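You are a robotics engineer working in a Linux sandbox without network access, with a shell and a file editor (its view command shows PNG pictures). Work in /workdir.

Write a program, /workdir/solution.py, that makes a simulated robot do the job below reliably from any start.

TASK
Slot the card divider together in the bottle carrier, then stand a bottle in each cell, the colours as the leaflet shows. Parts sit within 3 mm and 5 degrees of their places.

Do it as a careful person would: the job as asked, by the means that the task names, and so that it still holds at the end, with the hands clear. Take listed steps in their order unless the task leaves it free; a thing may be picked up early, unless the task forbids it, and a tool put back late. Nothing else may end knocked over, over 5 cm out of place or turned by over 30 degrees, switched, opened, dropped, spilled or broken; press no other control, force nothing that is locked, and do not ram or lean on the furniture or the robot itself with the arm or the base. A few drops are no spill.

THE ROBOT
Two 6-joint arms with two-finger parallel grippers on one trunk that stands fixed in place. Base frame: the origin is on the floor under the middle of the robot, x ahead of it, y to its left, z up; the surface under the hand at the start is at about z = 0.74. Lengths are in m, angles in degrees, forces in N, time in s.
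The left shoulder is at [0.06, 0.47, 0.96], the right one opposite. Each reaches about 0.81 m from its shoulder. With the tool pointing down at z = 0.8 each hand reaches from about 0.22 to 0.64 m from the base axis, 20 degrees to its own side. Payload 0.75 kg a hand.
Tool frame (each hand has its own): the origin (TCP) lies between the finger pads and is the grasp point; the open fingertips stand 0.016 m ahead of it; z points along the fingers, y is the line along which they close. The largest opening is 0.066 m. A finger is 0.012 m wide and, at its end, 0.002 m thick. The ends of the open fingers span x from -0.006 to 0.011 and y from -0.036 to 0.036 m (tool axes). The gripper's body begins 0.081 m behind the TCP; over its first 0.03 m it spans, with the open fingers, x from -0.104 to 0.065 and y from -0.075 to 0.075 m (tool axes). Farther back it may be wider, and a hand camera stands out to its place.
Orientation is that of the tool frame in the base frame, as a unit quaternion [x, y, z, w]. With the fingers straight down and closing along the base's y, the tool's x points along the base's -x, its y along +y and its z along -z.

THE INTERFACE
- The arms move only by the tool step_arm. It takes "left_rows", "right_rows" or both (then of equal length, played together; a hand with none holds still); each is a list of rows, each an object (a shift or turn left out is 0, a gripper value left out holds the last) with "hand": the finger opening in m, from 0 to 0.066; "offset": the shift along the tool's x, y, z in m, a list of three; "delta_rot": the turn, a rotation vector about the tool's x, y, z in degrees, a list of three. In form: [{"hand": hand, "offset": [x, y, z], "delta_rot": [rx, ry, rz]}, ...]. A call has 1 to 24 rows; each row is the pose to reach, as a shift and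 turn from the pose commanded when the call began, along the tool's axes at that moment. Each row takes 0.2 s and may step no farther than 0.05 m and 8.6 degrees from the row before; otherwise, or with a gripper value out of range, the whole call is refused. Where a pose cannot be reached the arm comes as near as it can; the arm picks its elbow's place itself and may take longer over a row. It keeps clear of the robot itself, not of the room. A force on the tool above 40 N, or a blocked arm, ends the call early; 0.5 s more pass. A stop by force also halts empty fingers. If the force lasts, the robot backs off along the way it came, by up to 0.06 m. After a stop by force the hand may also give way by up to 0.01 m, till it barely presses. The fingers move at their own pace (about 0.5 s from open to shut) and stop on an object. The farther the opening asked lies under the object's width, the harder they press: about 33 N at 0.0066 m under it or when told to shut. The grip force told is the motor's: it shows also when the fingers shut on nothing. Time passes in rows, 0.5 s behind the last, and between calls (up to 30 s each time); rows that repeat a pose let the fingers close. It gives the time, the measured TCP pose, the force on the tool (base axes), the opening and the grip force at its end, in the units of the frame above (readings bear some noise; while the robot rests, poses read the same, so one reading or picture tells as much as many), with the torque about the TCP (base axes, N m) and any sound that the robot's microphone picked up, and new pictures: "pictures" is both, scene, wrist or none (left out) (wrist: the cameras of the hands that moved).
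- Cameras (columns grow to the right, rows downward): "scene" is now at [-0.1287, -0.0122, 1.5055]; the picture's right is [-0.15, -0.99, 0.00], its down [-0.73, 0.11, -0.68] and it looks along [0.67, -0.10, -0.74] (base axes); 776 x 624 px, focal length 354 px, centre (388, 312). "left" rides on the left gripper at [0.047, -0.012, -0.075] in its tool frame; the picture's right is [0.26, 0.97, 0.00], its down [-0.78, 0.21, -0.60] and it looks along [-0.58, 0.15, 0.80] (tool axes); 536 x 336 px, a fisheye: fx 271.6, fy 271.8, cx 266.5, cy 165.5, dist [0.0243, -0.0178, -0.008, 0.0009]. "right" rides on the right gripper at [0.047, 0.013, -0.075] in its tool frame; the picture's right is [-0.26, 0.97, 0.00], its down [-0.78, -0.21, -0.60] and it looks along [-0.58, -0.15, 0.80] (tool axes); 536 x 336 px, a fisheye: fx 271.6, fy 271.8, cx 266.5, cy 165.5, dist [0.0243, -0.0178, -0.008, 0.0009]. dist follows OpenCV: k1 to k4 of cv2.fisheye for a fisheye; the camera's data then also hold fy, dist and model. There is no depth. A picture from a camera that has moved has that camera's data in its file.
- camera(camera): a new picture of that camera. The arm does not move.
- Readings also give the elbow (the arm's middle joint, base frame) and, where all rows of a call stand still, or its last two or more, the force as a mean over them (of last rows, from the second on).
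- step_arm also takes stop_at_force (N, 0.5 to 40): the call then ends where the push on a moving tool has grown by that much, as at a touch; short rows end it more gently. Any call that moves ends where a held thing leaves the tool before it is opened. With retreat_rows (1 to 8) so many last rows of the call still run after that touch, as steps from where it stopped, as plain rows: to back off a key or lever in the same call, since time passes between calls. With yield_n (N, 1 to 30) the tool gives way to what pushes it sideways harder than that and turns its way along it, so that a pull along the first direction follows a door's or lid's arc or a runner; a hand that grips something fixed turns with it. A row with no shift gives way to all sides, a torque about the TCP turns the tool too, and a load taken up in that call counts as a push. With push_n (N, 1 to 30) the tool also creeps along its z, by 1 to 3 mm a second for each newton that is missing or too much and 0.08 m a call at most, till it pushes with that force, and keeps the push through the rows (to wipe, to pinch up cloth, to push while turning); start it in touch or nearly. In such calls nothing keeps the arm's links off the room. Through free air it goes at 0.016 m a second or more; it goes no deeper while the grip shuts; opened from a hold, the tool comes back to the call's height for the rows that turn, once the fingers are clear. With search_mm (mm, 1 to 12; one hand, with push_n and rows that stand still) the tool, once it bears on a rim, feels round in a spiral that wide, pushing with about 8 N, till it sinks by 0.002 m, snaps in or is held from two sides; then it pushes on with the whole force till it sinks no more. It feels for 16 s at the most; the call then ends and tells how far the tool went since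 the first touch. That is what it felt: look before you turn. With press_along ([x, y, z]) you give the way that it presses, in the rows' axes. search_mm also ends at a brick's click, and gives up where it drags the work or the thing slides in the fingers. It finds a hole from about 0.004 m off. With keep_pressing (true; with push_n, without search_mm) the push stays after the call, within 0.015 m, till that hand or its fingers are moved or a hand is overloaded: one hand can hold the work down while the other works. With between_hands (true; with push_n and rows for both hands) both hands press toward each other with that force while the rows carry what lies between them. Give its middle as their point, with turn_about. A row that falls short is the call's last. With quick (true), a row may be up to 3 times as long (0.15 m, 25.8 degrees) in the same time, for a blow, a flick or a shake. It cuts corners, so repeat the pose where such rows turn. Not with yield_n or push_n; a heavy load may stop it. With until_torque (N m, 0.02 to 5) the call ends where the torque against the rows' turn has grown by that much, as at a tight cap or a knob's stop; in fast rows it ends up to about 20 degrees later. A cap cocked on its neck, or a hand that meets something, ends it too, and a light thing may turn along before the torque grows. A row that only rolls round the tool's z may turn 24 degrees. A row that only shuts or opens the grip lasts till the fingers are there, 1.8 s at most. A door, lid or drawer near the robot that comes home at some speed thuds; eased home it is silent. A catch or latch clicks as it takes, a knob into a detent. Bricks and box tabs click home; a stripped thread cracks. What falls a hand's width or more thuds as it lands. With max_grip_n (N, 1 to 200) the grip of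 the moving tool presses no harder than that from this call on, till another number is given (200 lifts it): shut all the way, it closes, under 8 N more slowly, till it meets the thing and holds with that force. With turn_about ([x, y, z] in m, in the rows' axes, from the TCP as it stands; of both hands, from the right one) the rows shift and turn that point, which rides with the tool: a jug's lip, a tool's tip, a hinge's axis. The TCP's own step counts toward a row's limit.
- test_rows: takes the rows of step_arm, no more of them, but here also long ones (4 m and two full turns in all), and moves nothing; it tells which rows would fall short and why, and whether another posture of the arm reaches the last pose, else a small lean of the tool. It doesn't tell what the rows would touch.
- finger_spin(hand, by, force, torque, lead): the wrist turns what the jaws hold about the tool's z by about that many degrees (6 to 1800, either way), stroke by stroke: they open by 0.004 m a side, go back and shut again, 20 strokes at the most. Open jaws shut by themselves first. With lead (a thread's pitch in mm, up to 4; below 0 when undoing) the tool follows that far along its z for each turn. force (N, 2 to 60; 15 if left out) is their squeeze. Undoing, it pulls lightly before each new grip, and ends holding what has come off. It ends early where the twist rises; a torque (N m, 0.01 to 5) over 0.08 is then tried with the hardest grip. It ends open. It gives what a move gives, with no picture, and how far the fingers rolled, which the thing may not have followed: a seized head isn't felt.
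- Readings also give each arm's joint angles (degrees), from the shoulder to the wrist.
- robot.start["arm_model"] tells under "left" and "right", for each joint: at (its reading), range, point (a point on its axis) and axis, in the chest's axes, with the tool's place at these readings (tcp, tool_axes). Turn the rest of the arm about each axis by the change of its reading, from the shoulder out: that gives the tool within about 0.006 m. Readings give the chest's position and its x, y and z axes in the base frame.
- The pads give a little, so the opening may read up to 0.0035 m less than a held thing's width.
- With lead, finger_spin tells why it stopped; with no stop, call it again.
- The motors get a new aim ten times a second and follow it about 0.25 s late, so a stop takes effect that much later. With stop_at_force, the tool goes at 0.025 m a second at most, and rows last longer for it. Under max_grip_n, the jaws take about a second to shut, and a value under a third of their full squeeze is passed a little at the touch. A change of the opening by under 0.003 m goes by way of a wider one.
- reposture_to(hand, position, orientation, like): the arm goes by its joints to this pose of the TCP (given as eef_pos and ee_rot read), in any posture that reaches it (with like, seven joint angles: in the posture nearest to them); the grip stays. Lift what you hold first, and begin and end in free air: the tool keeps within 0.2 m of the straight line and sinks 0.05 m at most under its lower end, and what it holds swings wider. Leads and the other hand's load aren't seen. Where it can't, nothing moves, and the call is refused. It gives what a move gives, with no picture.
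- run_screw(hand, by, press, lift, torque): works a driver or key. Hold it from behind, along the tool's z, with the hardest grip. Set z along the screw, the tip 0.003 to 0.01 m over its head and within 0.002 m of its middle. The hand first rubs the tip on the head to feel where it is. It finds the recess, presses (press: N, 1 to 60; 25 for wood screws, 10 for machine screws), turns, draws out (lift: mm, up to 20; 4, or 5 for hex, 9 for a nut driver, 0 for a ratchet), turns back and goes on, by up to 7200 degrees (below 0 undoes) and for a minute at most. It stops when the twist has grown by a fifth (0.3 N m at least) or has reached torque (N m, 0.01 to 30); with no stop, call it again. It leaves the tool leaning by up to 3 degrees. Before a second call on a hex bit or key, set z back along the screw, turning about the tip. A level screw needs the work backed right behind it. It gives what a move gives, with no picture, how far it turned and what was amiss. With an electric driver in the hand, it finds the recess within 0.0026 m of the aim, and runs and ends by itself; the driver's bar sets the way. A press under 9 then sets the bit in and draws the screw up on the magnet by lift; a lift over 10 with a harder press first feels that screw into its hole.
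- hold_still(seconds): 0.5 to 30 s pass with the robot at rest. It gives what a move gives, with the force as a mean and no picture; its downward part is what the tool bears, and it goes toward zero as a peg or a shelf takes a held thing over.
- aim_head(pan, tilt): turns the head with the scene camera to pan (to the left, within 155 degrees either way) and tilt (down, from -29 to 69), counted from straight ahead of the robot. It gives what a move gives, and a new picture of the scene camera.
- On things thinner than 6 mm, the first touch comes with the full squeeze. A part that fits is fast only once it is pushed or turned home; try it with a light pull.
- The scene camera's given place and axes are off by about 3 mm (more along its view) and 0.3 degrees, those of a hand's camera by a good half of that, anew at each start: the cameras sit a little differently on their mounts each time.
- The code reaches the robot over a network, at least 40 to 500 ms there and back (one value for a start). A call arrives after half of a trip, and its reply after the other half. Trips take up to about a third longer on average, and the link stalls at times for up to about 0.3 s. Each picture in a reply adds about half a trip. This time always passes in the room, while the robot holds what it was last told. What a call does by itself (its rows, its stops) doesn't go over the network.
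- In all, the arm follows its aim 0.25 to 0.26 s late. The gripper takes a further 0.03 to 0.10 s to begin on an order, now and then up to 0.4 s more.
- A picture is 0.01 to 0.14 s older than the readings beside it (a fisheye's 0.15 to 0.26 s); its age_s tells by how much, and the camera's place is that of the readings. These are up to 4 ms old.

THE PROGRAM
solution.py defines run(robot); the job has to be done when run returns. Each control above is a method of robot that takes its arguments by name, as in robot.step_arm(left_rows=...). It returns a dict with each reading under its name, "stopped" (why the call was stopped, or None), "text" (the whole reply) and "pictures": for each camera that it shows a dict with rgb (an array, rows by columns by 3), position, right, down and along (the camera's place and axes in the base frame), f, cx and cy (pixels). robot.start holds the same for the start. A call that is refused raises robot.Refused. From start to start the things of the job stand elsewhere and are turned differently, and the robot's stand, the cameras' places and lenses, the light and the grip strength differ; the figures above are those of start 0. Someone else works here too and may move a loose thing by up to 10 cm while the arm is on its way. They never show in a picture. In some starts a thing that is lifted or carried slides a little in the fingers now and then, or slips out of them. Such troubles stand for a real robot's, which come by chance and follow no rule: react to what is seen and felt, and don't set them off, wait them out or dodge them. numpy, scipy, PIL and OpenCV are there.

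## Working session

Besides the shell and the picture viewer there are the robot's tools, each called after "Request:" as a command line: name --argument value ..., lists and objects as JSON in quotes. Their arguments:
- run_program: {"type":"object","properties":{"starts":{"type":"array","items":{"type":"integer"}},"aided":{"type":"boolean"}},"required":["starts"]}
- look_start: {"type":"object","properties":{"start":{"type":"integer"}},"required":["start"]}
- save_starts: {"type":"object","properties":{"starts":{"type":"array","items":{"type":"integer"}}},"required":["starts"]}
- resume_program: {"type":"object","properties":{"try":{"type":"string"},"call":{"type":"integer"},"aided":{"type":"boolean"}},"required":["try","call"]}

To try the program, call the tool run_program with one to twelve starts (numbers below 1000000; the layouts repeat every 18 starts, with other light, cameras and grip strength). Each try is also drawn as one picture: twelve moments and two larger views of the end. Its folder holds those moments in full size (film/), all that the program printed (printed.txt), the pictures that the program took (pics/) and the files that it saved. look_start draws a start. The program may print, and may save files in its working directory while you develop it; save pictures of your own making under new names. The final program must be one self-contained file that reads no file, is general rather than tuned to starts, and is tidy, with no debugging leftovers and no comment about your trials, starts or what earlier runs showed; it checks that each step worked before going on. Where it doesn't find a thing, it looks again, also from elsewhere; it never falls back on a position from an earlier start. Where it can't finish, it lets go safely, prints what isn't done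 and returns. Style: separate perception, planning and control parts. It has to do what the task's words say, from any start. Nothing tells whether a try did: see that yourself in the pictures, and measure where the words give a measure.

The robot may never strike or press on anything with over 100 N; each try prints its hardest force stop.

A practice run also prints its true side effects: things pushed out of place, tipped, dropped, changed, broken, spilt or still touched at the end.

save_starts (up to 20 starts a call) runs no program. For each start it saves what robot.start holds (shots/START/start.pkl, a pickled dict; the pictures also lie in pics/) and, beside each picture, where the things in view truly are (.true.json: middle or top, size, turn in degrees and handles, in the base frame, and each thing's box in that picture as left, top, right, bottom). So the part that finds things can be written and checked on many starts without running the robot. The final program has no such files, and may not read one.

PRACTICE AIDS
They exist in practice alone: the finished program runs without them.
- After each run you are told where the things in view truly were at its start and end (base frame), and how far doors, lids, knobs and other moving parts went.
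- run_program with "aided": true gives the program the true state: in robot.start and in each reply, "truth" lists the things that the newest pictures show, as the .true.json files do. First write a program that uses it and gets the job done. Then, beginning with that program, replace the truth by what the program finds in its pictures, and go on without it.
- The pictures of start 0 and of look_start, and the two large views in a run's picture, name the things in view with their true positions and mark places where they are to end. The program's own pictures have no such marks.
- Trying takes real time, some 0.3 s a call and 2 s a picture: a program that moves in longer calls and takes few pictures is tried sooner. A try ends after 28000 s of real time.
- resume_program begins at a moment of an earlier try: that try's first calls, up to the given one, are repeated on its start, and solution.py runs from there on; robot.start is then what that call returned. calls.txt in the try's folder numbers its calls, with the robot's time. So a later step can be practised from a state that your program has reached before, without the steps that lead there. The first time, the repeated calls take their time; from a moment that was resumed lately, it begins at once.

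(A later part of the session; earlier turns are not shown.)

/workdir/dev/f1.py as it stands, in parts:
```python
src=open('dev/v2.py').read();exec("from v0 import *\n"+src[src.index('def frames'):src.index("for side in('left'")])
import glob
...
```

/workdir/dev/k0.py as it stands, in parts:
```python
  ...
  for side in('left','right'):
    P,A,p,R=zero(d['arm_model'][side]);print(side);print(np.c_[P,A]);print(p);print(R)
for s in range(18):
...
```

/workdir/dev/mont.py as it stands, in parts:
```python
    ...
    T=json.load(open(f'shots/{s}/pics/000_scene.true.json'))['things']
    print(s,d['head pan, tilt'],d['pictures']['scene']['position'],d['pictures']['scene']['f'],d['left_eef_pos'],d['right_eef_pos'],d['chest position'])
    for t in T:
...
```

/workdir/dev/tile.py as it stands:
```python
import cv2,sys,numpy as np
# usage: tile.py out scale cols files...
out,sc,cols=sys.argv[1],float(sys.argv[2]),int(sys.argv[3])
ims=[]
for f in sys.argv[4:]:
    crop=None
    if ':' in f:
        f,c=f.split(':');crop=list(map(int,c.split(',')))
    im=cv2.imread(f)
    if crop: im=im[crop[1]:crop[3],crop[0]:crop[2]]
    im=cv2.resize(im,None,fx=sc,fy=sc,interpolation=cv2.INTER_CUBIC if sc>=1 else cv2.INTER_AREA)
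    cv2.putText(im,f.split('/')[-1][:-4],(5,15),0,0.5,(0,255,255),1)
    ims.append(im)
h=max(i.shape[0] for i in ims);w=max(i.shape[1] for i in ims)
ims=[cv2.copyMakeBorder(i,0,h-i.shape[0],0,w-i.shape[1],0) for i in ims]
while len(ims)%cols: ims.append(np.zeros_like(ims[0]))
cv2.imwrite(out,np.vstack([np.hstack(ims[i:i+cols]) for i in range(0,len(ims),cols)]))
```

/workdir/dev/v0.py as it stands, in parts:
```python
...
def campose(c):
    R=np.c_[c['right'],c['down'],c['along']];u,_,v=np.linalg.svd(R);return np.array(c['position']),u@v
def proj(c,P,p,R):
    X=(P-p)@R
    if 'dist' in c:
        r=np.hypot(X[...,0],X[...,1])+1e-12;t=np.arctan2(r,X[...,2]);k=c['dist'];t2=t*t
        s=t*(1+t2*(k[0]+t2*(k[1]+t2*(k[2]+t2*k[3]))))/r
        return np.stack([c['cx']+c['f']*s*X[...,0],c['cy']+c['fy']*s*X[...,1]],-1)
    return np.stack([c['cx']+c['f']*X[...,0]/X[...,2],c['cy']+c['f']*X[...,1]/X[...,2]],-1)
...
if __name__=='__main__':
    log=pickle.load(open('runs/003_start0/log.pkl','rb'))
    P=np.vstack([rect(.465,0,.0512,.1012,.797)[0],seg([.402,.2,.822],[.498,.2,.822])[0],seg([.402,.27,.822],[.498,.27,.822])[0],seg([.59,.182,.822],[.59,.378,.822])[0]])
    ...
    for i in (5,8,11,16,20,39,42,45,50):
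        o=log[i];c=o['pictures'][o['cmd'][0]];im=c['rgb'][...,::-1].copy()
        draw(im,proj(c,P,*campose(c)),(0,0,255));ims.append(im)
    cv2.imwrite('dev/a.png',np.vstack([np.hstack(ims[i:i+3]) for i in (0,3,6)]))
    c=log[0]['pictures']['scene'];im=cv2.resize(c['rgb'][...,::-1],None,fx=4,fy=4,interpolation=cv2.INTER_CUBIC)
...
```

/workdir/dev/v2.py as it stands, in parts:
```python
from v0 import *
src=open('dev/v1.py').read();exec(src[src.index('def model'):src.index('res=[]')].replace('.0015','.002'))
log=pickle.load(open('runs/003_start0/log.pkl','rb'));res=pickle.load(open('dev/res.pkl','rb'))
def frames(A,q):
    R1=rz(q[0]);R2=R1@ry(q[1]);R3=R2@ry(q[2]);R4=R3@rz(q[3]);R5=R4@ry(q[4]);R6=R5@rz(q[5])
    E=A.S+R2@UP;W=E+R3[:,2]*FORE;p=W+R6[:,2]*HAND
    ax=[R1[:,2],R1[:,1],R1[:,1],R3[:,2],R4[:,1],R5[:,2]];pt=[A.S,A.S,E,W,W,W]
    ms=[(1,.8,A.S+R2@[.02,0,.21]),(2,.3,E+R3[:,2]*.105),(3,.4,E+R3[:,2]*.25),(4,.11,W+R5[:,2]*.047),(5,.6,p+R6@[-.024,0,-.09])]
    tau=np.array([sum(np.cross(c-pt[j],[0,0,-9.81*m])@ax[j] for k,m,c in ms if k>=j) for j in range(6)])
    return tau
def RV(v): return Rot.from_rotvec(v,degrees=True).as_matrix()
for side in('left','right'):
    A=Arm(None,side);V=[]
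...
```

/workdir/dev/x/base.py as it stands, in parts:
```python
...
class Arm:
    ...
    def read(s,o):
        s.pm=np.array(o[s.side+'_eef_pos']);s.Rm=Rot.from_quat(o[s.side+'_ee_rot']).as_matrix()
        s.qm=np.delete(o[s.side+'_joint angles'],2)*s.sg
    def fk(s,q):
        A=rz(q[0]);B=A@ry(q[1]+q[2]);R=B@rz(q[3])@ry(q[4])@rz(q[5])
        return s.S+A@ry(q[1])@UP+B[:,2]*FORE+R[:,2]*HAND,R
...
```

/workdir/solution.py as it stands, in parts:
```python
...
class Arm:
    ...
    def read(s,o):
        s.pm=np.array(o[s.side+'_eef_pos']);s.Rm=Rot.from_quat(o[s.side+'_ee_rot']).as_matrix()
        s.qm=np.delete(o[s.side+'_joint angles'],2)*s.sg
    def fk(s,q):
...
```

```bash
cd /workdir; cat > dev/f4.py <<'E'
src=open('dev/v2.py').read();exec("from v0 import *\n"+src[src.index('def frames'):src.index("for side in('left'")])
import glob
def orth(M):
    u,_,v=np.linalg.svd(M);return u@v
def zy(M,i,j):
    a=M[...,i];a=a/np.linalg.norm(a,axis=-1,keepdims=True);b=M[...,j]-a*(M[...,j]*a).sum(-1,keepdims=True);b/=np.linalg.norm(b,axis=-1,keepdims=True)
    k=3-i-j;O=np.zeros_like(M);O[...,i]=a;O[...,j]=b;O[...,k]=np.cross(O[...,(k+1)%3],O[...,(k+2)%3]);return O
rd=lambda x,s:np.round(x/s)*s
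H={'quat.005':lambda M:Rot.from_quat(rd(Rot.from_matrix(M).as_quat(),.005)).as_matrix(),
'rv.01':lambda M:Rot.from_rotvec(rd(Rot.from_matrix(M).as_rotvec(),.01)).as_matrix(),
'eul.01':lambda M:Rot.from_euler('xyz',rd(Rot.from_matrix(M).as_euler('xyz'),.01)).as_matrix(),
'mat':lambda M:orth(rd(M,.01)),'zy':lambda M:zy(rd(M,.01),2,1),'zx':lambda M:zy(rd(M,.01),2,0),'xy':lambda M:zy(rd(M,.01),0,1)}
for f,side in [('runs/004_start0','left'),('runs/004_start1','right'),('runs/005_start1','left')]:
    log=pickle.load(open(f+'/log.pkl','rb'))
    A=Arm(None,side);D=[];prev=None
    for o in log:
        if o['cmd'][0]!=side: continue
        A.read(o)
        def F(q):
            p,R=A.fk(q);return np.r_[(p-A.pm)/1e-4,Rot.from_matrix(R@A.Rm.T).as_rotvec(degrees=True)/.05,(q-A.qm)/.04]
        r=least_squares(F,A.qm);q=r.x;qc=o['cmd'][3]
        J=r.jac[:6]*np.r_[[.1]*3,[.05]*3][:,None]
        if prev is not None and abs(qc-prev).min()>1 and abs(qc-prev).max()<3: D.append((q-qc,qc-prev,frames(A,q),J,o['cmd'][2]))
        prev=qc
    e,dq,tau,J,Rc=map(np.array,zip(*D));r=e*0
    for j in range(6):
        d=np.sign(dq[:,j]);t=tau[:,j];X=np.c_[-d,-d*abs(t),t,t*0+1];r[:,j]=e[:,j]-X@np.linalg.lstsq(X,e[:,j],rcond=1e-2)[0]
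    C=np.einsum('nij,nj->ni',J,r);print(f,side,len(C),C.std(0))
    dl=np.r_[np.zeros((1,3)),np.random.uniform(-.7,.7,(3000,3))]
    M=(Rot.from_rotvec(dl,degrees=True).as_matrix()[:,None]@Rc[None]).reshape(-1,3,3)
    for k,h in H.items():
        P=Rot.from_matrix(h(M)@M.transpose(0,2,1)).as_rotvec(degrees=True).reshape(len(dl),-1)
        c=P@C[:,3:].ravel()/np.linalg.norm(P,axis=1)/np.linalg.norm(C[:,3:]);print('  ',k,c[0].round(2),c.max().round(2),dl[c.argmax()].round(2))
E
python3 dev/f4.py
```

```text
runs/004_start0 left 36 [0.8684 0.919  0.8995 0.1573 0.1453 0.1413]
   quat.005 0.13 0.36 [-0.59 -0.11 -0.01]
   rv.01 0.02 0.3 [ 0.12  0.64 -0.12]
   eul.01 -0.07 0.28 [-0.27 -0.43 -0.37]
   mat -0.18 0.25 [-0.14 -0.31 -0.19]
   zy -0.11 0.24 [0.69 0.47 0.34]
   zx -0.02 0.28 [-0.2  -0.17 -0.24]
   xy -0.16 0.39 [-0.14 -0.31 -0.19]
runs/004_start1 right 36 [0.8708 0.8305 1.1428 0.1119 0.156  0.1326]
   quat.005 -0.05 0.29 [ 0.11 -0.41 -0.37]
   rv.01 0.03 0.34 [ 0.5  -0.2  -0.42]
   eul.01 -0.07 0.29 [-0.32  0.29  0.64]
   mat -0.04 0.32 [0.09 0.7  0.42]
   zy 0.01 0.3 [ 0.7   0.68 -0.46]
   zx 0.12 0.32 [-0.52  0.65  0.38]
   xy -0.07 0.33 [0.43 0.65 0.42]
runs/005_start1 left 36 [0.6357 0.7252 0.6692 0.1515 0.1148 0.1272]
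   quat.005 0.1 0.38 [-0.18  0.16  0.51]
   rv.01 -0.08 0.3 [-0.67 -0.37  0.36]
   eul.01 0.09 0.34 [-0.37 -0.35  0.24]
   mat -0.02 0.3 [-0.34  0.25  0.34]
   zy -0.03 0.34 [ 0.27 -0.57 -0.29]
   zx -0.03 0.34 [-0.41  0.32  0.36]
   xy 0.0 0.31 [ 0.06 -0.67 -0.15]
```

```bash
cd /workdir; cat > dev/g1.py <<'E'
from v0 import *
log=pickle.load(open('runs/003_start0/log.pkl','rb'))
A=Arm(None,'right');ims=[]
for k,ax in((-2,0),(-3,1),(-1,1)):
    o=log[k];A.read(o);c=o['pictures']['scene'];q=A.qm+[-1.13,.27-.1,-1.68+1.4,3.12,-2.4,-5.04];p,R=A.fk(q);p=p+[-.0095,-.002,.003]
    print(R.T@(c['position']-p))
    U,Z=np.mgrid[-.12:.09:.0004,.03:-.36:-.0004];P=np.zeros(U.shape+(3,));P[...,ax]=U;P[...,2]=Z
    uv=proj(c,P@R.T+p,*campose(c)).astype(np.float32)
    im=cv2.remap((255*(c['rgb'][...,::-1]/255)**.6).astype(np.uint8),uv[...,0],uv[...,1],cv2.INTER_CUBIC)
    for i in range(0,im.shape[0],50):
        cv2.putText(im,str(int(-120+i*.4)),(0,i+4),0,.4,(0,255,255))
        for j in range(25,im.shape[1],50): cv2.circle(im,(j,i),1,(0,0,255),-1)
    for j in range(25,im.shape[1],50): cv2.putText(im,str(int(30-j*.4)),(j-15,20),0,.4,(0,255,255))
    ims.append(im)
cv2.imwrite('dev/a.png',np.vstack([ims[0],ims[1][75:],ims[2][75:]]))
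E
python3 dev/g1.py
```

```text
[-0.0297  0.3481  0.0125]
[0.2286 0.2687 0.0096]
[0.3471 0.0334 0.0135]
```

View /workdir/dev/a.png

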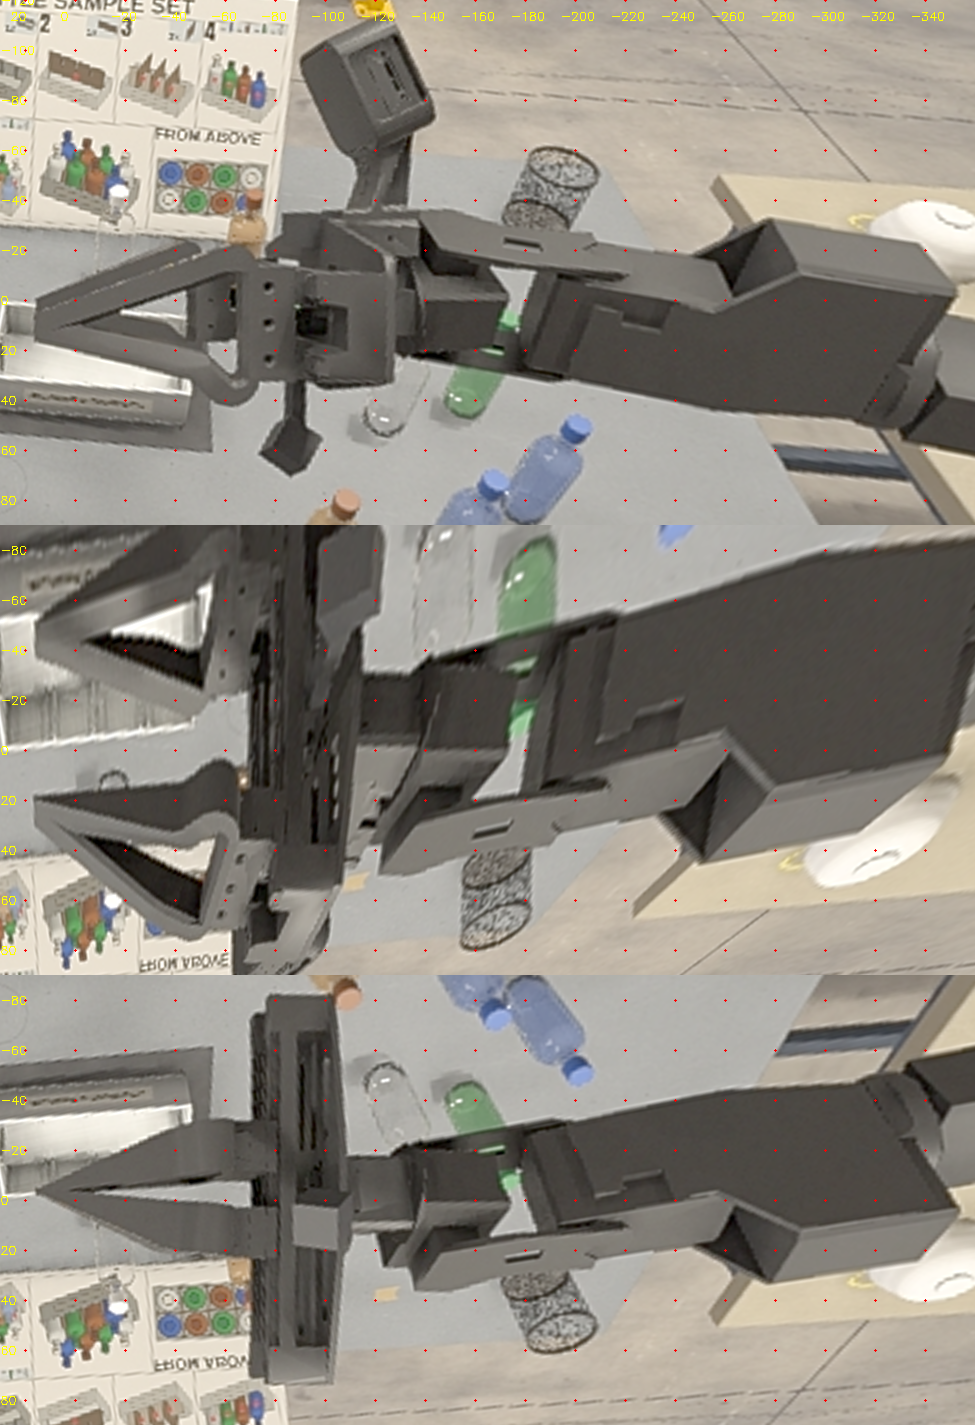

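```bash
cd /workdir; mkdir -p src
cat > src/a_geometry.py <<'E'
"""Slot the card divider into the bottle carrier and fill its cells as the leaflet shows.

Parts: geometry (frames, sizes, the arms' kinematics), perception (contour fits, the survey of the table, the leaflet),
planning (clearance, grasps, paths) and control (arm motion, skills, the job).
Lengths are in metres, angles in radians; a pose is a 4 x 4 matrix, a twist is [shift, rotation vector].
"""
import itertools
from dataclasses import dataclass, field, replace

import cv2
import numpy as np
from scipy.ndimage import gaussian_filter1d, map_coordinates, maximum_filter, maximum_filter1d
from scipy.optimize import linear_sum_assignment
from scipy.spatial.transform import Rotation

# ======================================================================================================================
# Geometry
# ======================================================================================================================

MM = 0.001
DEG = np.pi / 180
X, Y, Z = np.eye(3)
SIDES = ("left", "right")

TABLE = 0.74
# A thing's frame is at the middle of its foot, x along its length, z up.
SIZE = {
    "carrier": np.array([0.205, 0.105, 0.055]),
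    "mat": np.array([0.2596, 0.1596, 0.002]),
    "long": np.array([0.196, 0.003, 0.082]),
    "short": np.array([0.096, 0.003, 0.082]),
    "stand": np.array([0.040, 0.028, 0.018]),
}
WALL = 0.004
FLOOR = 0.003
PITCH = 0.05
STRIP_HEIGHT = SIZE["long"][2]
BOTTLE_RADIUS, BOTTLE_HEIGHT = 0.022, 0.138


def unit(v):
    return v / (np.linalg.norm(v, axis=-1, keepdims=True) + 1e-12)


def rot(axis, angle):
    """Rotation matrix (or a stack of them) about a unit axis."""
    k = np.cross(np.eye(3), axis)
    angle = np.asarray(angle, float)[..., None, None]
    return np.eye(3) + np.sin(angle) * k + (1 - np.cos(angle)) * (k @ k)


def pose(position=(0, 0, 0), rotation=np.eye(3)):
    position = np.asarray(position, float)
    T = np.zeros(np.broadcast_shapes(position.shape[:-1], rotation.shape[:-2]) + (4, 4))
    T[..., :3, :3], T[..., :3, 3], T[..., 3, 3] = rotation, position, 1
    return T


def on_table(x, y, yaw=0.0, height=0.0):
    return pose([x, y, TABLE + height], rot(Z, yaw))


def inverse(T):
    return np.linalg.inv(T)


def carry(T, points):
    """Points given in the frame T, in the frame that T is given in."""
    return np.asarray(points, float) @ T[:3, :3].T + T[:3, 3]


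def shifted(T, shift):
    return pose(shift) @ T


def twisted(T, twist, pivot):
    """The pose turned about the pivot and shifted."""
    R = Rotation.from_rotvec(twist[3:]).as_matrix()
    return pose(pivot - R @ pivot + twist[:3], R) @ T


def twist_between(A, B, pivot):
    """The twist about the pivot that takes pose A to pose B."""
    D = B @ inverse(A)
    return np.r_[carry(D, pivot) - pivot, Rotation.from_matrix(D[:3, :3]).as_rotvec()]


def repivot(old, new):
    """Matrix that turns a twist about one pivot into the same motion about another."""
    M = np.eye(6)
    M[:3, 3:] = np.cross(np.asarray(new) - old, np.eye(3))
    return M


def line(A, B, steps):
    """Poses from A (left out) straight to B."""
    twist = twist_between(A, B, A[:3, 3])
    return np.array([twisted(A, twist * (k + 1) / steps, A[:3, 3]) for k in range(steps)])


def heading(v):
    return np.arctan2(v[..., 1], v[..., 0])


def lean(T):
    return np.arccos(np.clip(T[2, 2], -1, 1))


def flat_distance(A, B):
    return np.linalg.norm(A[:2, 3] - B[:2, 3])


def tool_rotation(azimuth, tilt, roll=np.pi):
    """Fingers tilted from straight down toward the azimuth; at a roll of pi the hand's camera is on top."""
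    return rot(Z, azimuth) @ rot(Y, np.pi - np.asarray(tilt)) @ rot(Z, roll)


class Chain:
    """Kinematics of one arm, both as its motors read and as it truly stands.

    `errors` holds six joint offsets, six sags per N m of gravity torque, a shift of the whole arm, and the twist of
    the hand's camera on its mount.
    """

    UPPER_ARM = np.array([0.05955, 0.0, 0.3])
    FOREARM = 0.3
    HAND = 0.1997
    ERROR_SPREAD = np.r_[np.array([2, 1.5, 2, 3.5, 3, 4, 0.01, 0.1, 0.3, 0.3, 0.3, 0.3]) * DEG,
                         [8 * MM] * 3, [1.3 * MM] * 3, [0.2 * DEG] * 3]

    def __init__(self, side, start):
        model = start["arm_model"][side]
        limits = np.delete(model["range"], 2, axis=0) * DEG
        self.side = side
        self.signs = np.array([-1, 1, 1, -1, 1, -1]) if model["axis"][0][2] < 0 else np.ones(6)
        self.low, self.high = limits.T
        self.shoulder = np.array(model["point"][1]) + np.round(start["chest position"], 3)
        self.errors = np.zeros(len(self.ERROR_SPREAD))

    def links(self, q):
        """Elbow, wrist and the rotations of the six links."""
        rotations = [rot(Z, q[..., 0])]
        for k, axis in enumerate((Y, Y, Z, Y, Z), 1):
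            rotations.append(rotations[-1] @ rot(axis, q[..., k]))
        elbow = self.shoulder + rotations[1] @ self.UPPER_ARM
        return elbow, elbow + rotations[2][..., 2] * self.FOREARM, rotations

    def read_pose(self, q):
        _, wrist, rotations = self.links(q)
        return pose(wrist + rotations[5][..., 2] * self.HAND, rotations[5])

    def gravity(self, q):
        """Torque of the arm's weight about each joint."""
        elbow, wrist, R = self.links(q)
        weights = [(1, 7.8, self.shoulder + R[1] @ [0.02, 0, 0.21]), (2, 2.9, elbow + R[2] @ [0, 0, 0.105]),
                   (3, 3.9, elbow + R[2] @ [0, 0, 0.25]), (4, 1.1, wrist + R[4] @ [0, 0, 0.047]),
                   (5, 5.9, wrist + R[5] @ [-0.024, 0, 0.11])]
        origins = [self.shoulder, self.shoulder, elbow, wrist, wrist, wrist]
        axes = [R[k][..., column] for k, column in enumerate((2, 1, 1, 2, 1, 2))]
        torque = np.zeros(q.shape)
        for joint, (link, weight, centre) in itertools.product(range(1, 6), weights):
            if link >= joint:
                arm, axis = centre - origins[joint], axes[joint]
                torque[..., joint] += weight * (arm[..., 0] * axis[..., 1] - arm[..., 1] * axis[..., 0])
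        return torque

    def true_joints(self, q, errors=None):
        errors = self.errors if errors is None else errors
        return q + errors[..., :6] + errors[..., 6:12] * self.gravity(q)

    def true_pose(self, q, errors=None):
        errors = self.errors if errors is None else errors
        return shifted(self.read_pose(self.true_joints(q, errors)), errors[..., 12:15])

    def wrist_offset(self, T):
        """From the shoulder to the wrist for a true tool pose."""
        return T[..., :3, 3] - T[..., :3, 2] * self.HAND - self.errors[12:15] - self.shoulder

    def solve(self, T):
        """Joint readings at which the tool truly has the pose T (elbow up); NaN beyond reach."""
        wrist = self.wrist_offset(T)
        span, upper = np.linalg.norm(wrist, axis=-1), np.linalg.norm(self.UPPER_ARM)
        crank = np.arctan2(self.UPPER_ARM[0], self.UPPER_ARM[2])
        with np.errstate(invalid="ignore"):
            elbow = np.arccos((span ** 2 - upper ** 2 - self.FOREARM ** 2) / (2 * upper * self.FOREARM)) + crank
            rise = np.arccos((span ** 2 + upper ** 2 - self.FOREARM ** 2) / (2 * upper * span))
        shoulder = np.arccos(wrist[..., 2] / span) - rise - crank
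        M = np.swapaxes(rot(Z, heading(wrist)) @ rot(Y, shoulder + elbow), -1, -2) @ T[..., :3, :3]
        true = np.stack([heading(wrist), shoulder, elbow, np.arctan2(M[..., 1, 2], M[..., 0, 2]),
                         np.arccos(np.clip(M[..., 2, 2], -1, 1)), np.arctan2(M[..., 2, 1], -M[..., 2, 0])], -1)
        q = true - self.errors[:6]
        return q - self.errors[6:12] * self.gravity(q)

    def jacobian(self, q):
        """Twist of the tool about its TCP for each joint."""
        elbow, wrist, R = self.links(q)
        tcp = wrist + R[5][:, 2] * self.HAND
        axes = np.array([R[k][:, column] for k, column in enumerate((2, 1, 1, 2, 1, 2))])
        origins = np.array([self.shoulder, self.shoulder, elbow, wrist, wrist, wrist])
        return np.c_[np.cross(axes, tcp - origins), axes].T

    def joints_from(self, reply):
        """Joint angles that best agree with both the rounded joint readings and the read tool pose."""
        q = np.delete(reply[self.side + "_joint angles"], 2) * DEG * self.signs
        read = pose(reply[self.side + "_eef_pos"], Rotation.from_quat(reply[self.side + "_ee_rot"]).as_matrix())
        weight = 1 / np.r_[[0.1 * MM] * 3, [0.05 * DEG] * 3]
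        rows = np.r_[self.jacobian(q) * weight[:, None], np.eye(6) / (0.035 * DEG)]
        gap = twist_between(self.read_pose(q), read, read[:3, 3]) * weight
        return q + np.linalg.lstsq(rows, np.r_[gap, np.zeros(6)], rcond=None)[0]
E
cat > src/f_arm.py <<'E'


# ======================================================================================================================
# Control: moving an arm
# ======================================================================================================================

class Trouble(Exception):
    """A step did not work."""


class Arm:
    """Drives one arm along joint paths, leading each joint by its sag and by the friction in its way of travel."""

    SAG = np.array([0, 0.165, 0.18, 0.55, 0.55, 0]) * DEG
    FRICTION = np.array([0.27, 0.18, 0.40, 0.14, 0.11, 0.28]) * DEG
    FRICTION_PER_LOAD = np.array([0, 0.077, 0, 0.15, 0, 0]) * DEG
    REVERSAL = np.array([0.05, 0.1, 0.12, 0.15, 0.15, 0.2]) * DEG
    LEAST_ELBOW = 19 * DEG

    def __init__(self, robot, side):
        self.robot, self.side = robot, side
        self.chain = Chain(side, robot.start)
        self.note(robot.start)
        self.way = np.zeros(6)
        self.bias = -self.trail(self.q, self.way)
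        self.command = self.q.copy()

    def note(self, reply):
        self.q = self.chain.joints_from(reply)
        self.opening = reply[self.side + "_gripper_width"]
        self.force = np.array(reply.get(self.side + "_mean force", reply[self.side + "_wrist_force"]))

    @property
    def pose(self):
        return self.chain.true_pose(self.q)

    def trail(self, q, way):
        """How far the joints come to rest from their command after travelling this way."""
        load = self.chain.gravity(q)
        return self.SAG * load - way * (self.FRICTION + self.FRICTION_PER_LOAD * np.abs(load))

    def anchor(self):
        """In free air: command an absolute pose, so that later steps, which are relative, start from a known one."""
        self.command = self.q - self.trail(self.q, 0.0)
        T = self.chain.read_pose(self.command)
        like = np.insert(self.command * self.chain.signs / DEG, 2, 0.0)
        self.note(self.robot.reposture_to(hand=self.side, position=T[:3, 3].tolist(), like=like.tolist(),
                                          orientation=Rotation.from_matrix(T[:3, :3]).as_quat().tolist()))
        self.way, self.bias = np.zeros(6), np.zeros(6)

    def send(self, commands, opening=None, **options):
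        """Play joint commands as rows, as many calls as that takes."""
        for first in range(0, len(commands), 20):
            part = np.array(commands[first:first + 20])
            steps = inverse(self.chain.read_pose(self.command)) @ self.chain.read_pose(part)
            rows = [{"offset": T[:3, 3].round(6).tolist(),
                     "delta_rot": Rotation.from_matrix(T[:3, :3]).as_rotvec(degrees=True).round(4).tolist()}
                    for T in steps]
            if opening is not None:
                rows = [dict(row, hand=opening) for row in rows]
            reply = self.robot.step_arm(**{self.side + "_rows": rows}, **options)
            self.note(reply)
            self.command = part[-1]
            if reply["stopped"] or "out of reach" in reply["text"]:
                self.command = self.q - self.trail(self.q, self.way) - self.bias
                raise Trouble(f"the {self.side} arm stopped: {reply['stopped'] or 'out of reach'}")

    def follow(self, path, opening=None, free=True, start=None, **options):
        """Move through the joint readings of the path, one row each."""
        commands, before = [], self.q if start is None else start
        for q in path:
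            self.way = np.clip(self.way + (q - before) / self.REVERSAL, -1, 1)
            command = q - self.trail(q, self.way) - self.bias
            command[2] = max(command[2], self.LEAST_ELBOW)
            commands.append(command)
            before = q
        self.send(commands, opening, **options)
        if free:
            self.bias += 0.35 * np.clip(self.q - path[-1], -DEG, DEG)

    def glide(self, goal, step=0.012, **options):
        """Move the tool straight to a true pose."""
        twist = twist_between(self.pose, goal, goal[:3, 3])
        rows = int(max(np.linalg.norm(twist[:3]) / step, np.linalg.norm(twist[3:]) / (3 * DEG))) + 1
        path = self.chain.solve(line(self.pose, goal, rows))
        if np.isnan(path).any():
            raise Trouble(f"the {self.side} arm does not reach")
        self.follow(path, **options)

    def grip(self, opening, force=200):
        self.send([self.command], opening, max_grip_n=force)
E
cat > dev/x/e3.py <<'E'
import pickle
np.set_printoptions(precision=2,suppress=True,linewidth=200)
F=open('trace.txt','w');LOG=[]
def say(*a): print(*a,file=F,flush=True)
def jgo(A,T,**k):
    q=A.chain.solve(T);n=1
    while True:
        Q=A.q+(q-A.q)*np.linspace(0,1,n+1)[:,None];P=A.chain.read_pose(Q)
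        d=np.array([twist_between(a,b,a[:3,3]) for a,b in zip(P,P[1:])])
        if np.linalg.norm(d[:,:3],axis=1).max()<.028 and np.linalg.norm(d[:,3:],axis=1).max()<6.5*DEG:break
        n+=1
    A.follow(Q[1:],**k)
def err(A,T,pt): return twist_between(T,A.pose,pt)/np.r_[[MM]*3,[DEG]*3]
def settle(A,T,pt,tag,n=6,**k):
    for i in range(n):
        A.glide(T,**k);e=err(A,T,pt);say(tag,i,e,A.force)
        if abs(e[:2]).max()<.6 and abs(e[2])<1.2:break
def run(robot):
    L,R=Arm(robot,'left'),Arm(robot,'right')
    L.chain.errors[:15]=np.r_[np.array([-1.25,-.14,-1.39,4,-2.8,-2.52,0,.05,.46,-.5,-.38,0])*DEG,np.array([-7.64,-2.75,-.68])*MM]
    R.chain.errors[:15]=np.r_[np.array([-1.13,.27,-1.68,3.12,-2.41,-5.04,0,-.02,.43,.05,-.26,0])*DEG,np.array([-9.51,-1.96,3.05])*MM]
    def shot(tag,*cams):
        for c in cams:
            o=robot.camera(camera=c);o['tag']=tag;o['T']=dict(left=L.pose,right=R.pose);LOG.append(o)
        say(tag,'t',o.get('t'),[(t['name'][:5],t['centre'],t['yaw'],t['tilt']) for t in o['truth'] if abs(t['centre'][0]-.465)<.06 and abs(t['centre'][1])<.11])
    try:
        L.anchor();R.anchor()
        jgo(R,pose([.36,-.16,.95],tool_rotation(55*DEG,8*DEG,0)))
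        shot('empty','right')
        floor=.745
        for name,src,dst,off in(('long',on_table(.59,.28,-np.pi/2),pose([.465,0,floor],rot(Z,-np.pi/2)),-.025),('short',on_table(.45,.2,0),pose([.465,0.0,floor]),-.01),('short',on_table(.45,.27,0),pose([.465,-0.05,floor]),-.02)):
            tilt=35 if off!=-.02 else 50
            G=pose([off,0,.072],tool_rotation(0,tilt*DEG));w=SIZE[name][0]
            jgo(L,shifted(src@G,[0,0,.14]),opening=.03)
            L.glide(shifted(src@G,[0,0,.04]));shot('pre'+name,'left')
            settle(L,src@G,(src@G)[:3,3],'pick');shot('at'+name,'left')
            L.grip(0.);say('grip',L.opening,err(L,src@G,(src@G)[:3,3]));H=inverse(L.pose)@src;shot('gripped'+name,'left')
            H0=inverse(G);tw=twist_between(H0,H,np.zeros(3))*[1,0,1,0,1,0];H=twisted(H0,tw,np.zeros(3));G=inverse(H)
            L.glide(shifted(src@G,[0,0,.12]));shot('lifted'+name,'left')
            jgo(L,shifted(dst@G,[0,0,.12]))
            th=np.arcsin(.009/w)
            def at(depth,gap,f=1):
                c=np.array([w/2,0,0]);return dst@pose([w/2+.0005-gap-max(depth,0)*th*f,0,.797-floor-depth],rot(Y,th*f))@pose(-c)@G
            pt=dst[:3,3]+[0,0,.052]
            if name=='short':
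                settle(L,at(-.031,.0005,0),pt,'hover0');shot('hover0'+name,'left','right','scene')
                settle(L,at(-.016,.0005,0),pt,'slot',1,free=False,step=.005)
            settle(L,at(-.004,.002),pt,'hover',6 if name=='long' else 2,free=name=='long');shot('hover'+name,'left','right','scene')
            for d,g,f in((.004,.002,1),(.005,-.001,1),(.012,-.001,.9),(.022,.0005,0),(.04,.0005,0),(.054,.0005,0)):
                settle(L,at(d,g,f),pt,f'ins{d}',1,free=False,step=.004);shot(f'ins{d}','right')
            shot('in'+name,'left')
            L.grip(.02);L.glide(shifted(L.pose,[0,0,.1]));shot('done'+name,'left','right')
        jgo(L,pose([.40,.13,.95],tool_rotation(-70*DEG,8*DEG,0)));shot('empty','left')
        for src,dst in(((.443,-.308),(.49,-.025)),((.536,-.238),(.44,-.025)),((.475,-.397),(.44,-.075))):
            G=pose([0,0,.130],tool_rotation(0,35*DEG));S=on_table(*src,60*DEG);D=pose([*dst,floor],rot(Z,70*DEG))
            if src[0]==.443: jgo(R,pose([.4,-.3,1.06],tool_rotation(55*DEG,8*DEG,0)))
            jgo(R,shifted(S@G,[0,0,.16]),opening=.05)
            R.glide(shifted(S@G,[0,0,.045]));shot('preb','right')
            settle(R,S@G,(S@G)[:3,3],'pick');shot('atb','right')
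            R.grip(0.);say('grip',R.opening);shot('grippedb','right')
            H=inverse(R.pose)@S;H0=inverse(G);tw=twist_between(H0,H,np.zeros(3))*[1,0,1,0,1,0];G=inverse(twisted(H0,tw,np.zeros(3)))
            R.glide(shifted(S@G,[0,0,.165]),step=.02);shot('liftedb','right');say(R.force)
            R.glide(shifted(D@G,[0,0,.16]),step=.02)
            pt=D[:3,3]+[0,0,.082]
            settle(R,shifted(D@G,[0,0,.087]),pt,'hover');shot('hoverb','left','right','scene')
            for h in(.074,.06,.04,-.001):
                settle(R,shifted(D@G,[0.003 if src[0]==.475 else 0,0,h]),pt,f'ins{h}',1,free=False,step=.004);shot(f'ins{h}','left')
            R.grip(.04);R.glide(shifted(R.pose,[0,0,.08]));shot('doneb','left','right')
    finally:
        pickle.dump(LOG,open('log.pkl','wb'))
E
cat src/a_geometry.py src/f_arm.py dev/x/e3.py > solution.py; python3 -c "
import pickle,numpy as np
exec(open('src/a_geometry.py').read())
d=pickle.load(open('shots/0/start.pkl','rb'))
for s in SIDES:
    c=Chain(s,d);q=c.joints_from(d);c.errors=np.random.randn(21)*c.ERROR_SPREAD;print(c.read_pose(q)[:3,3],d[s+'_eef_pos'],(c.solve(c.true_pose(q))-q)/DEG,c.gravity(q))
a=np.random.randn(6)*1e-4;p1,p2=np.random.randn(2,3);print(twist_between(np.eye(4),twisted(np.eye(4),a,p1),p2)-repivot(p1,p2)@a)
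"
```

```text
[0.32821843 0.13128016 1.00629818] [0.3283, 0.1312, 1.0063] [ 6.36110936e-15 -1.23451623e-04 -3.30147650e-06 -3.59559676e-06
  2.55493328e-06  1.35984752e-06] [ 0.00000000e+00  5.92755143e+00  3.43848814e+00 -1.09494181e-01
  7.28710324e-02  2.35392229e-03]
[ 0.36834942 -0.19680508  0.99241997] [0.3683, -0.1969, 0.9924] [ 0.00000000e+00  1.41584606e-04  3.84615043e-03 -1.22924528e-05
  1.41210966e-03 -2.03155589e-05] [ 0.00000000e+00  5.57332507e+00  3.42580119e+00  9.25927307e-02
  9.20686494e-02 -1.96381405e-03]
[-3.31527170e-08 -9.38650568e-09  1.68287331e-08  6.77626358e-21
 -2.71050543e-20  2.11758237e-22]
```

Request:
run_program --starts '[0]' --aided true

```text
start 0: the program crashed; ended at 89 s after 89 calls; force stops 0; side effects: long strip is still touched; picture: runs/007_start0/film.png
truly, at the start (base frame, m): long divider strip middle [0.59, 0.28, 0.781], turned -90.0 degrees; short divider strip middle [0.45, 0.2, 0.781], turned 0.0 degrees; short divider strip middle [0.45, 0.27, 0.781], turned 0.0 degrees; short divider strip middle [0.45, 0.34, 0.781], turned 0.0 degrees; miniature bottle middle [0.623, -0.017, 0.809], turned 0.0 degrees; miniature bottle middle [0.443, -0.308, 0.809], turned -84.0 degrees; miniature bottle middle [0.475, -0.397, 0.809], turned -82.0 degrees; miniature bottle middle [0.536, -0.238, 0.809], turned -70.0 degrees; miniature bottle middle [0.635, -0.168, 0.809], turned 117.0 degrees; miniature bottle middle [0.262, -0.214, 0.809], turned 23.0 degrees; miniature bottle middle [0.356, -0.423, 0.809], turned -129.0 degrees; miniature bottle middle [0.292, -0.337, 0.809], turned 124.0 degrees; bottle carrier middle [0.465, 0.0, 0.769], turned -90.0 degrees
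truly, at the end (base frame, m): long divider strip middle [0.469, -0.003, 0.787], turned -90.0 degrees; short divider strip middle [0.468, -0.003, 0.787], turned 0.0 degrees; short divider strip middle [0.45, 0.27, 0.781], turned 0.0 degrees; miniature bottle middle [0.623, -0.017, 0.809], turned 0.0 degrees; miniature bottle middle [0.443, -0.308, 0.809], turned -84.0 degrees; miniature bottle middle [0.475, -0.397, 0.809], turned -82.0 degrees; miniature bottle middle [0.536, -0.238, 0.809], turned -70.0 degrees; miniature bottle middle [0.635, -0.168, 0.809], turned 117.0 degrees; miniature bottle middle [0.262, -0.214, 0.809], turned 23.0 degrees; miniature bottle middle [0.356, -0.423, 0.809], turned -129.0 degrees; miniature bottle middle [0.292, -0.337, 0.809], turned 124.0 degrees; bottle carrier middle [0.468, -0.003, 0.769], turned -90.0 degrees; leaflet middle [0.795, -0.004, 0.873], turned -89.0 degrees
Traceback (most recent call last):
  File "solution.py", line 352, in run
    L.grip(.02);L.glide(shifted(L.pose,[0,0,.1]));shot('done'+name,'left','right')
                ~~~~~~~^^^^^^^^^^^^^^^^^^^^^^^^^^
  File "solution.py", line 297, in glide
    self.follow(path, **options)
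    ~~~~~~~~~~~^^^^^^^^^^^^^^^^^
  File "solution.py", line 286, in follow
    self.send(commands, opening, **options)
    ~~~~~~~~~^^^^^^^^^^^^^^^^^^^^^^^^^^^^^^
  File "solution.py", line 270, in send
    reply = self.robot.step_arm(**{self.side + "_rows": rows}, **options)
Refused: row 1 steps farther than a row can; nothing moved
```

```bash
cd /workdir; D=$(ls -d runs/*|tail -1); echo $D; sed "s/('bottl', \[0.465, 0.0, 0.769\], -90.0, 0)/C/; s/[][(),']//g; s/  */ /g" $D/trace.txt | cut -c1-200
```

```text
runs/007_start0
empty t None C
prelong t None C
pick 0 -0.5 -1.48 -0.12 -0.2 -0.01 -0.29 0.5 0.2 0.7
pick 1 -2. -1.38 -2.7 -0.09 0.38 -0.16 1.9 -0.2 0.1
pick 2 -0.01 -0.12 -0.02 0.24 -0.17 0.04 1. 0.1 -1.5
atlong t None C
grip 0.0019 0.92 0.13 1.53 0.26 -0.46 0.16
grippedlong t None C
liftedlong t None C
hover 0 1.27 1.43 1.25 -0.06 0.08 -0.03 1. -0.2 0.7
hover 1 0.66 0.4 -0.11 -0.07 0. 0. 0.2 -0.5 0.4
hover 2 0.89 0.85 -1. 0.07 -0.1 0.06 1.2 -1.1 -0.6
hover 3 0.18 0.92 -1.31 0.14 0.05 0.13 1.2 -0.6 -0.1
hover 4 -1.24 0.34 -1.09 0.11 0.32 0.13 -1.2 1.4 -0.6
hover 5 -0.03 -0.59 1.34 0.02 0.07 -0.03 -1.5 1. -1.9
hoverlong t None long 0.465 -0.001 0.848 -90.0 3 C
ins0.004 0 -0.35 -1.59 1.57 -0.14 0.06 -0.15 -0.3 0.1 1. 
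ins0.004 t None long 0.464 -0.002 0.84 -90.0 2 C
ins0.005 0 0.67 0.77 0.47 -0.17 -0.09 0.02 -3.7 5.1 1.5
ins0.005 t None long 0.465 -0.002 0.838 -90.0 2 C
ins0.012 0 0. -0.13 1.74 -0.19 -0.28 -0.21 1.4 1.2 1.4
ins0.012 t None long 0.464 -0.003 0.831 -90.0 2 bottl 0.465 -0.001 0.769 -90.0 0
ins0.022 0 0.08 -1.59 0.56 -0.08 -0.25 -0.03 0.6 -1.1 1.5
ins0.022 t None long 0.465 -0.001 0.816 -90.0 0 bottl 0.465 -0.001 0.769 -90.0 0
ins0.04 0 0.03 -0.88 1.27 -0.15 -0.06 -0.1 0.3 0.1 0.6
ins0.04 t None long 0.464 0.0 0.798 -90.0 0 bottl 0.465 -0.001 0.769 -90.0 0
ins0.054 0 0.74 -1.16 3.87 -0.24 -0.18 -0.14 0.4 0.1 4.4
ins0.054 t None long 0.465 -0.001 0.787 -90.0 0 bottl 0.465 -0.001 0.769 -90.0 0
inlong t None long 0.465 -0.001 0.787 -90.0 0 bottl 0.465 -0.001 0.769 -90.0 0
donelong t None long 0.465 -0.001 0.787 -90.0 0 bottl 0.465 -0.001 0.769 -90.0 0
preshort t None long 0.465 -0.001 0.787 -90.0 0 bottl 0.465 -0.001 0.769 -90.0 0
pick 0 0.49 1.09 0.45 -0.35 0.01 0.19 -0.1 0. 0.6
pick 1 -0.37 2.64 -1.7 0.3 0.2 0.17 -2.1 2.2 0.8
pick 2 0.24 -0.9 0.06 -0.02 0.06 0.14 -0.5 1.8 0.9
pick 3 -0.37 -0.89 -0.8 -0.08 0.04 -0.09 2.7 -1.4 -1.4
pick 4 -0.61 -0.45 0.67 -0.18 -0.03 -0.05 1.9 -2.1 -2. 
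pick 5 -0.15 -0.1 1.4 0.09 -0.27 -0.2 0.1 -0.4 1. 
atshort t None long 0.465 -0.001 0.787 -90.0 0 bottl 0.465 -0.001 0.769 -90.0 0
grip 0.0024 -1.08 -1.51 0.68 -0.11 -0.03 -0.43
grippedshort t None long 0.465 -0.001 0.787 -90.0 0 bottl 0.465 -0.001 0.769 -90.0 0
liftedshort t None long 0.465 -0.001 0.787 -90.0 0 bottl 0.465 -0.001 0.769 -90.0 0
hover0 0 -0.19 -1.46 0.74 -0.16 0.05 -0.33 0.2 -0.5 1.3
hover0 1 0.28 0.08 -1.29 -0.12 -0.01 0.32 -0.4 0.5 0.6
hover0 2 -1.16 2.14 -2.35 0.52 0.29 -0.12 1. -0.6 -0.5
hover0 3 -0.1 1.72 -1.35 0.28 0.06 0.13 1.6 -2.2 -2.9
hover0 4 1.33 -0.38 2.44 -0.11 -0.18 0.22 -0.6 1. -0.8
hover0 5 0.22 -1.25 1.16 -0.33 0.02 0.09 3.6 -5.5 0.1
hover0short t None long 0.465 -0.001 0.787 -90.0 0 short 0.467 -0.001 0.873 0.0 1 bottl 0.465 -0.001 0.769 -90.0 0
slot 0 -0.47 -1.7 1.22 -0.39 0.02 0.09 0.7 -0.5 0.6
hover 0 -0.74 -0.39 0.7 -0.2 0.04 -0.3 -4.1 4.5 -0.2
hover 1 -0.84 -0.91 -0.35 -0.22 0.13 -0.31 -3.6 5. -0.3
hovershort t None long 0.465 -0.001 0.787 -90.0 0 short 0.469 -0.001 0.849 0.0 5 bottl 0.465 -0.001 0.769 -90.0 0
ins0.004 0 0.3 -0.61 1.06 -0.25 0.02 0.03 0.1 -0.6 0.8
ins0.004 t None long 0.465 -0.001 0.787 -90.0 0 short 0.47 0.0 0.841 0.0 5 bottl 0.465 -0.001 0.769 -90.0 0
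ins0.005 0 -3.1 -0.06 -1.15 0.28 0.32 0.03 -4. 4.2 0.4
ins0.005 t None long 0.466 0.0 0.787 -90.0 0 short 0.47 0.0 0.838 0.0 5 bottl 0.465 -0.001 0.769 -90.0 0
ins0.012 0 -2.17 -1.43 0.56 -0.13 0.26 0.08 -0.6 -0.4 1.4
ins0.012 t None long 0.466 -0.001 0.787 -90.0 0 short 0.469 -0.001 0.832 0.0 5 bottl 0.466 -0.001 0.769 -90.0 0
ins0.022 0 -0.81 -1.19 -0.56 -0.06 0.24 -0.16 3.2 -6.1 -1.2
ins0.022 t None long 0.466 -0.001 0.787 -90.0 0 short 0.466 -0.001 0.817 0.0 0 bottl 0.466 -0.001 0.769 -90.0 0
ins0.04 0 -0.74 -1.78 4.61 -0.22 -0.22 -0.24 -0.9 1.8 5.1
ins0.04 t None long 0.466 -0.001 0.787 -90.0 0 short 0.466 -0.001 0.805 0.0 1 bottl 0.466 -0.001 0.769 -90.0 0
ins0.054 0 0.19 -3.01 18.09 -0.73 -0.84 0.16 -8.7 6.3 16.9
ins0.054 t None long 0.467 -0.002 0.787 -90.0 1 short 0.467 -0.002 0.804 0.0 1 bottl 0.466 -0.001 0.769 -90.0 0
inshort t None long 0.467 -0.002 0.787 -90.0 1 short 0.467 -0.002 0.804 0.0 1 bottl 0.466 -0.001 0.769 -90.0 0
```

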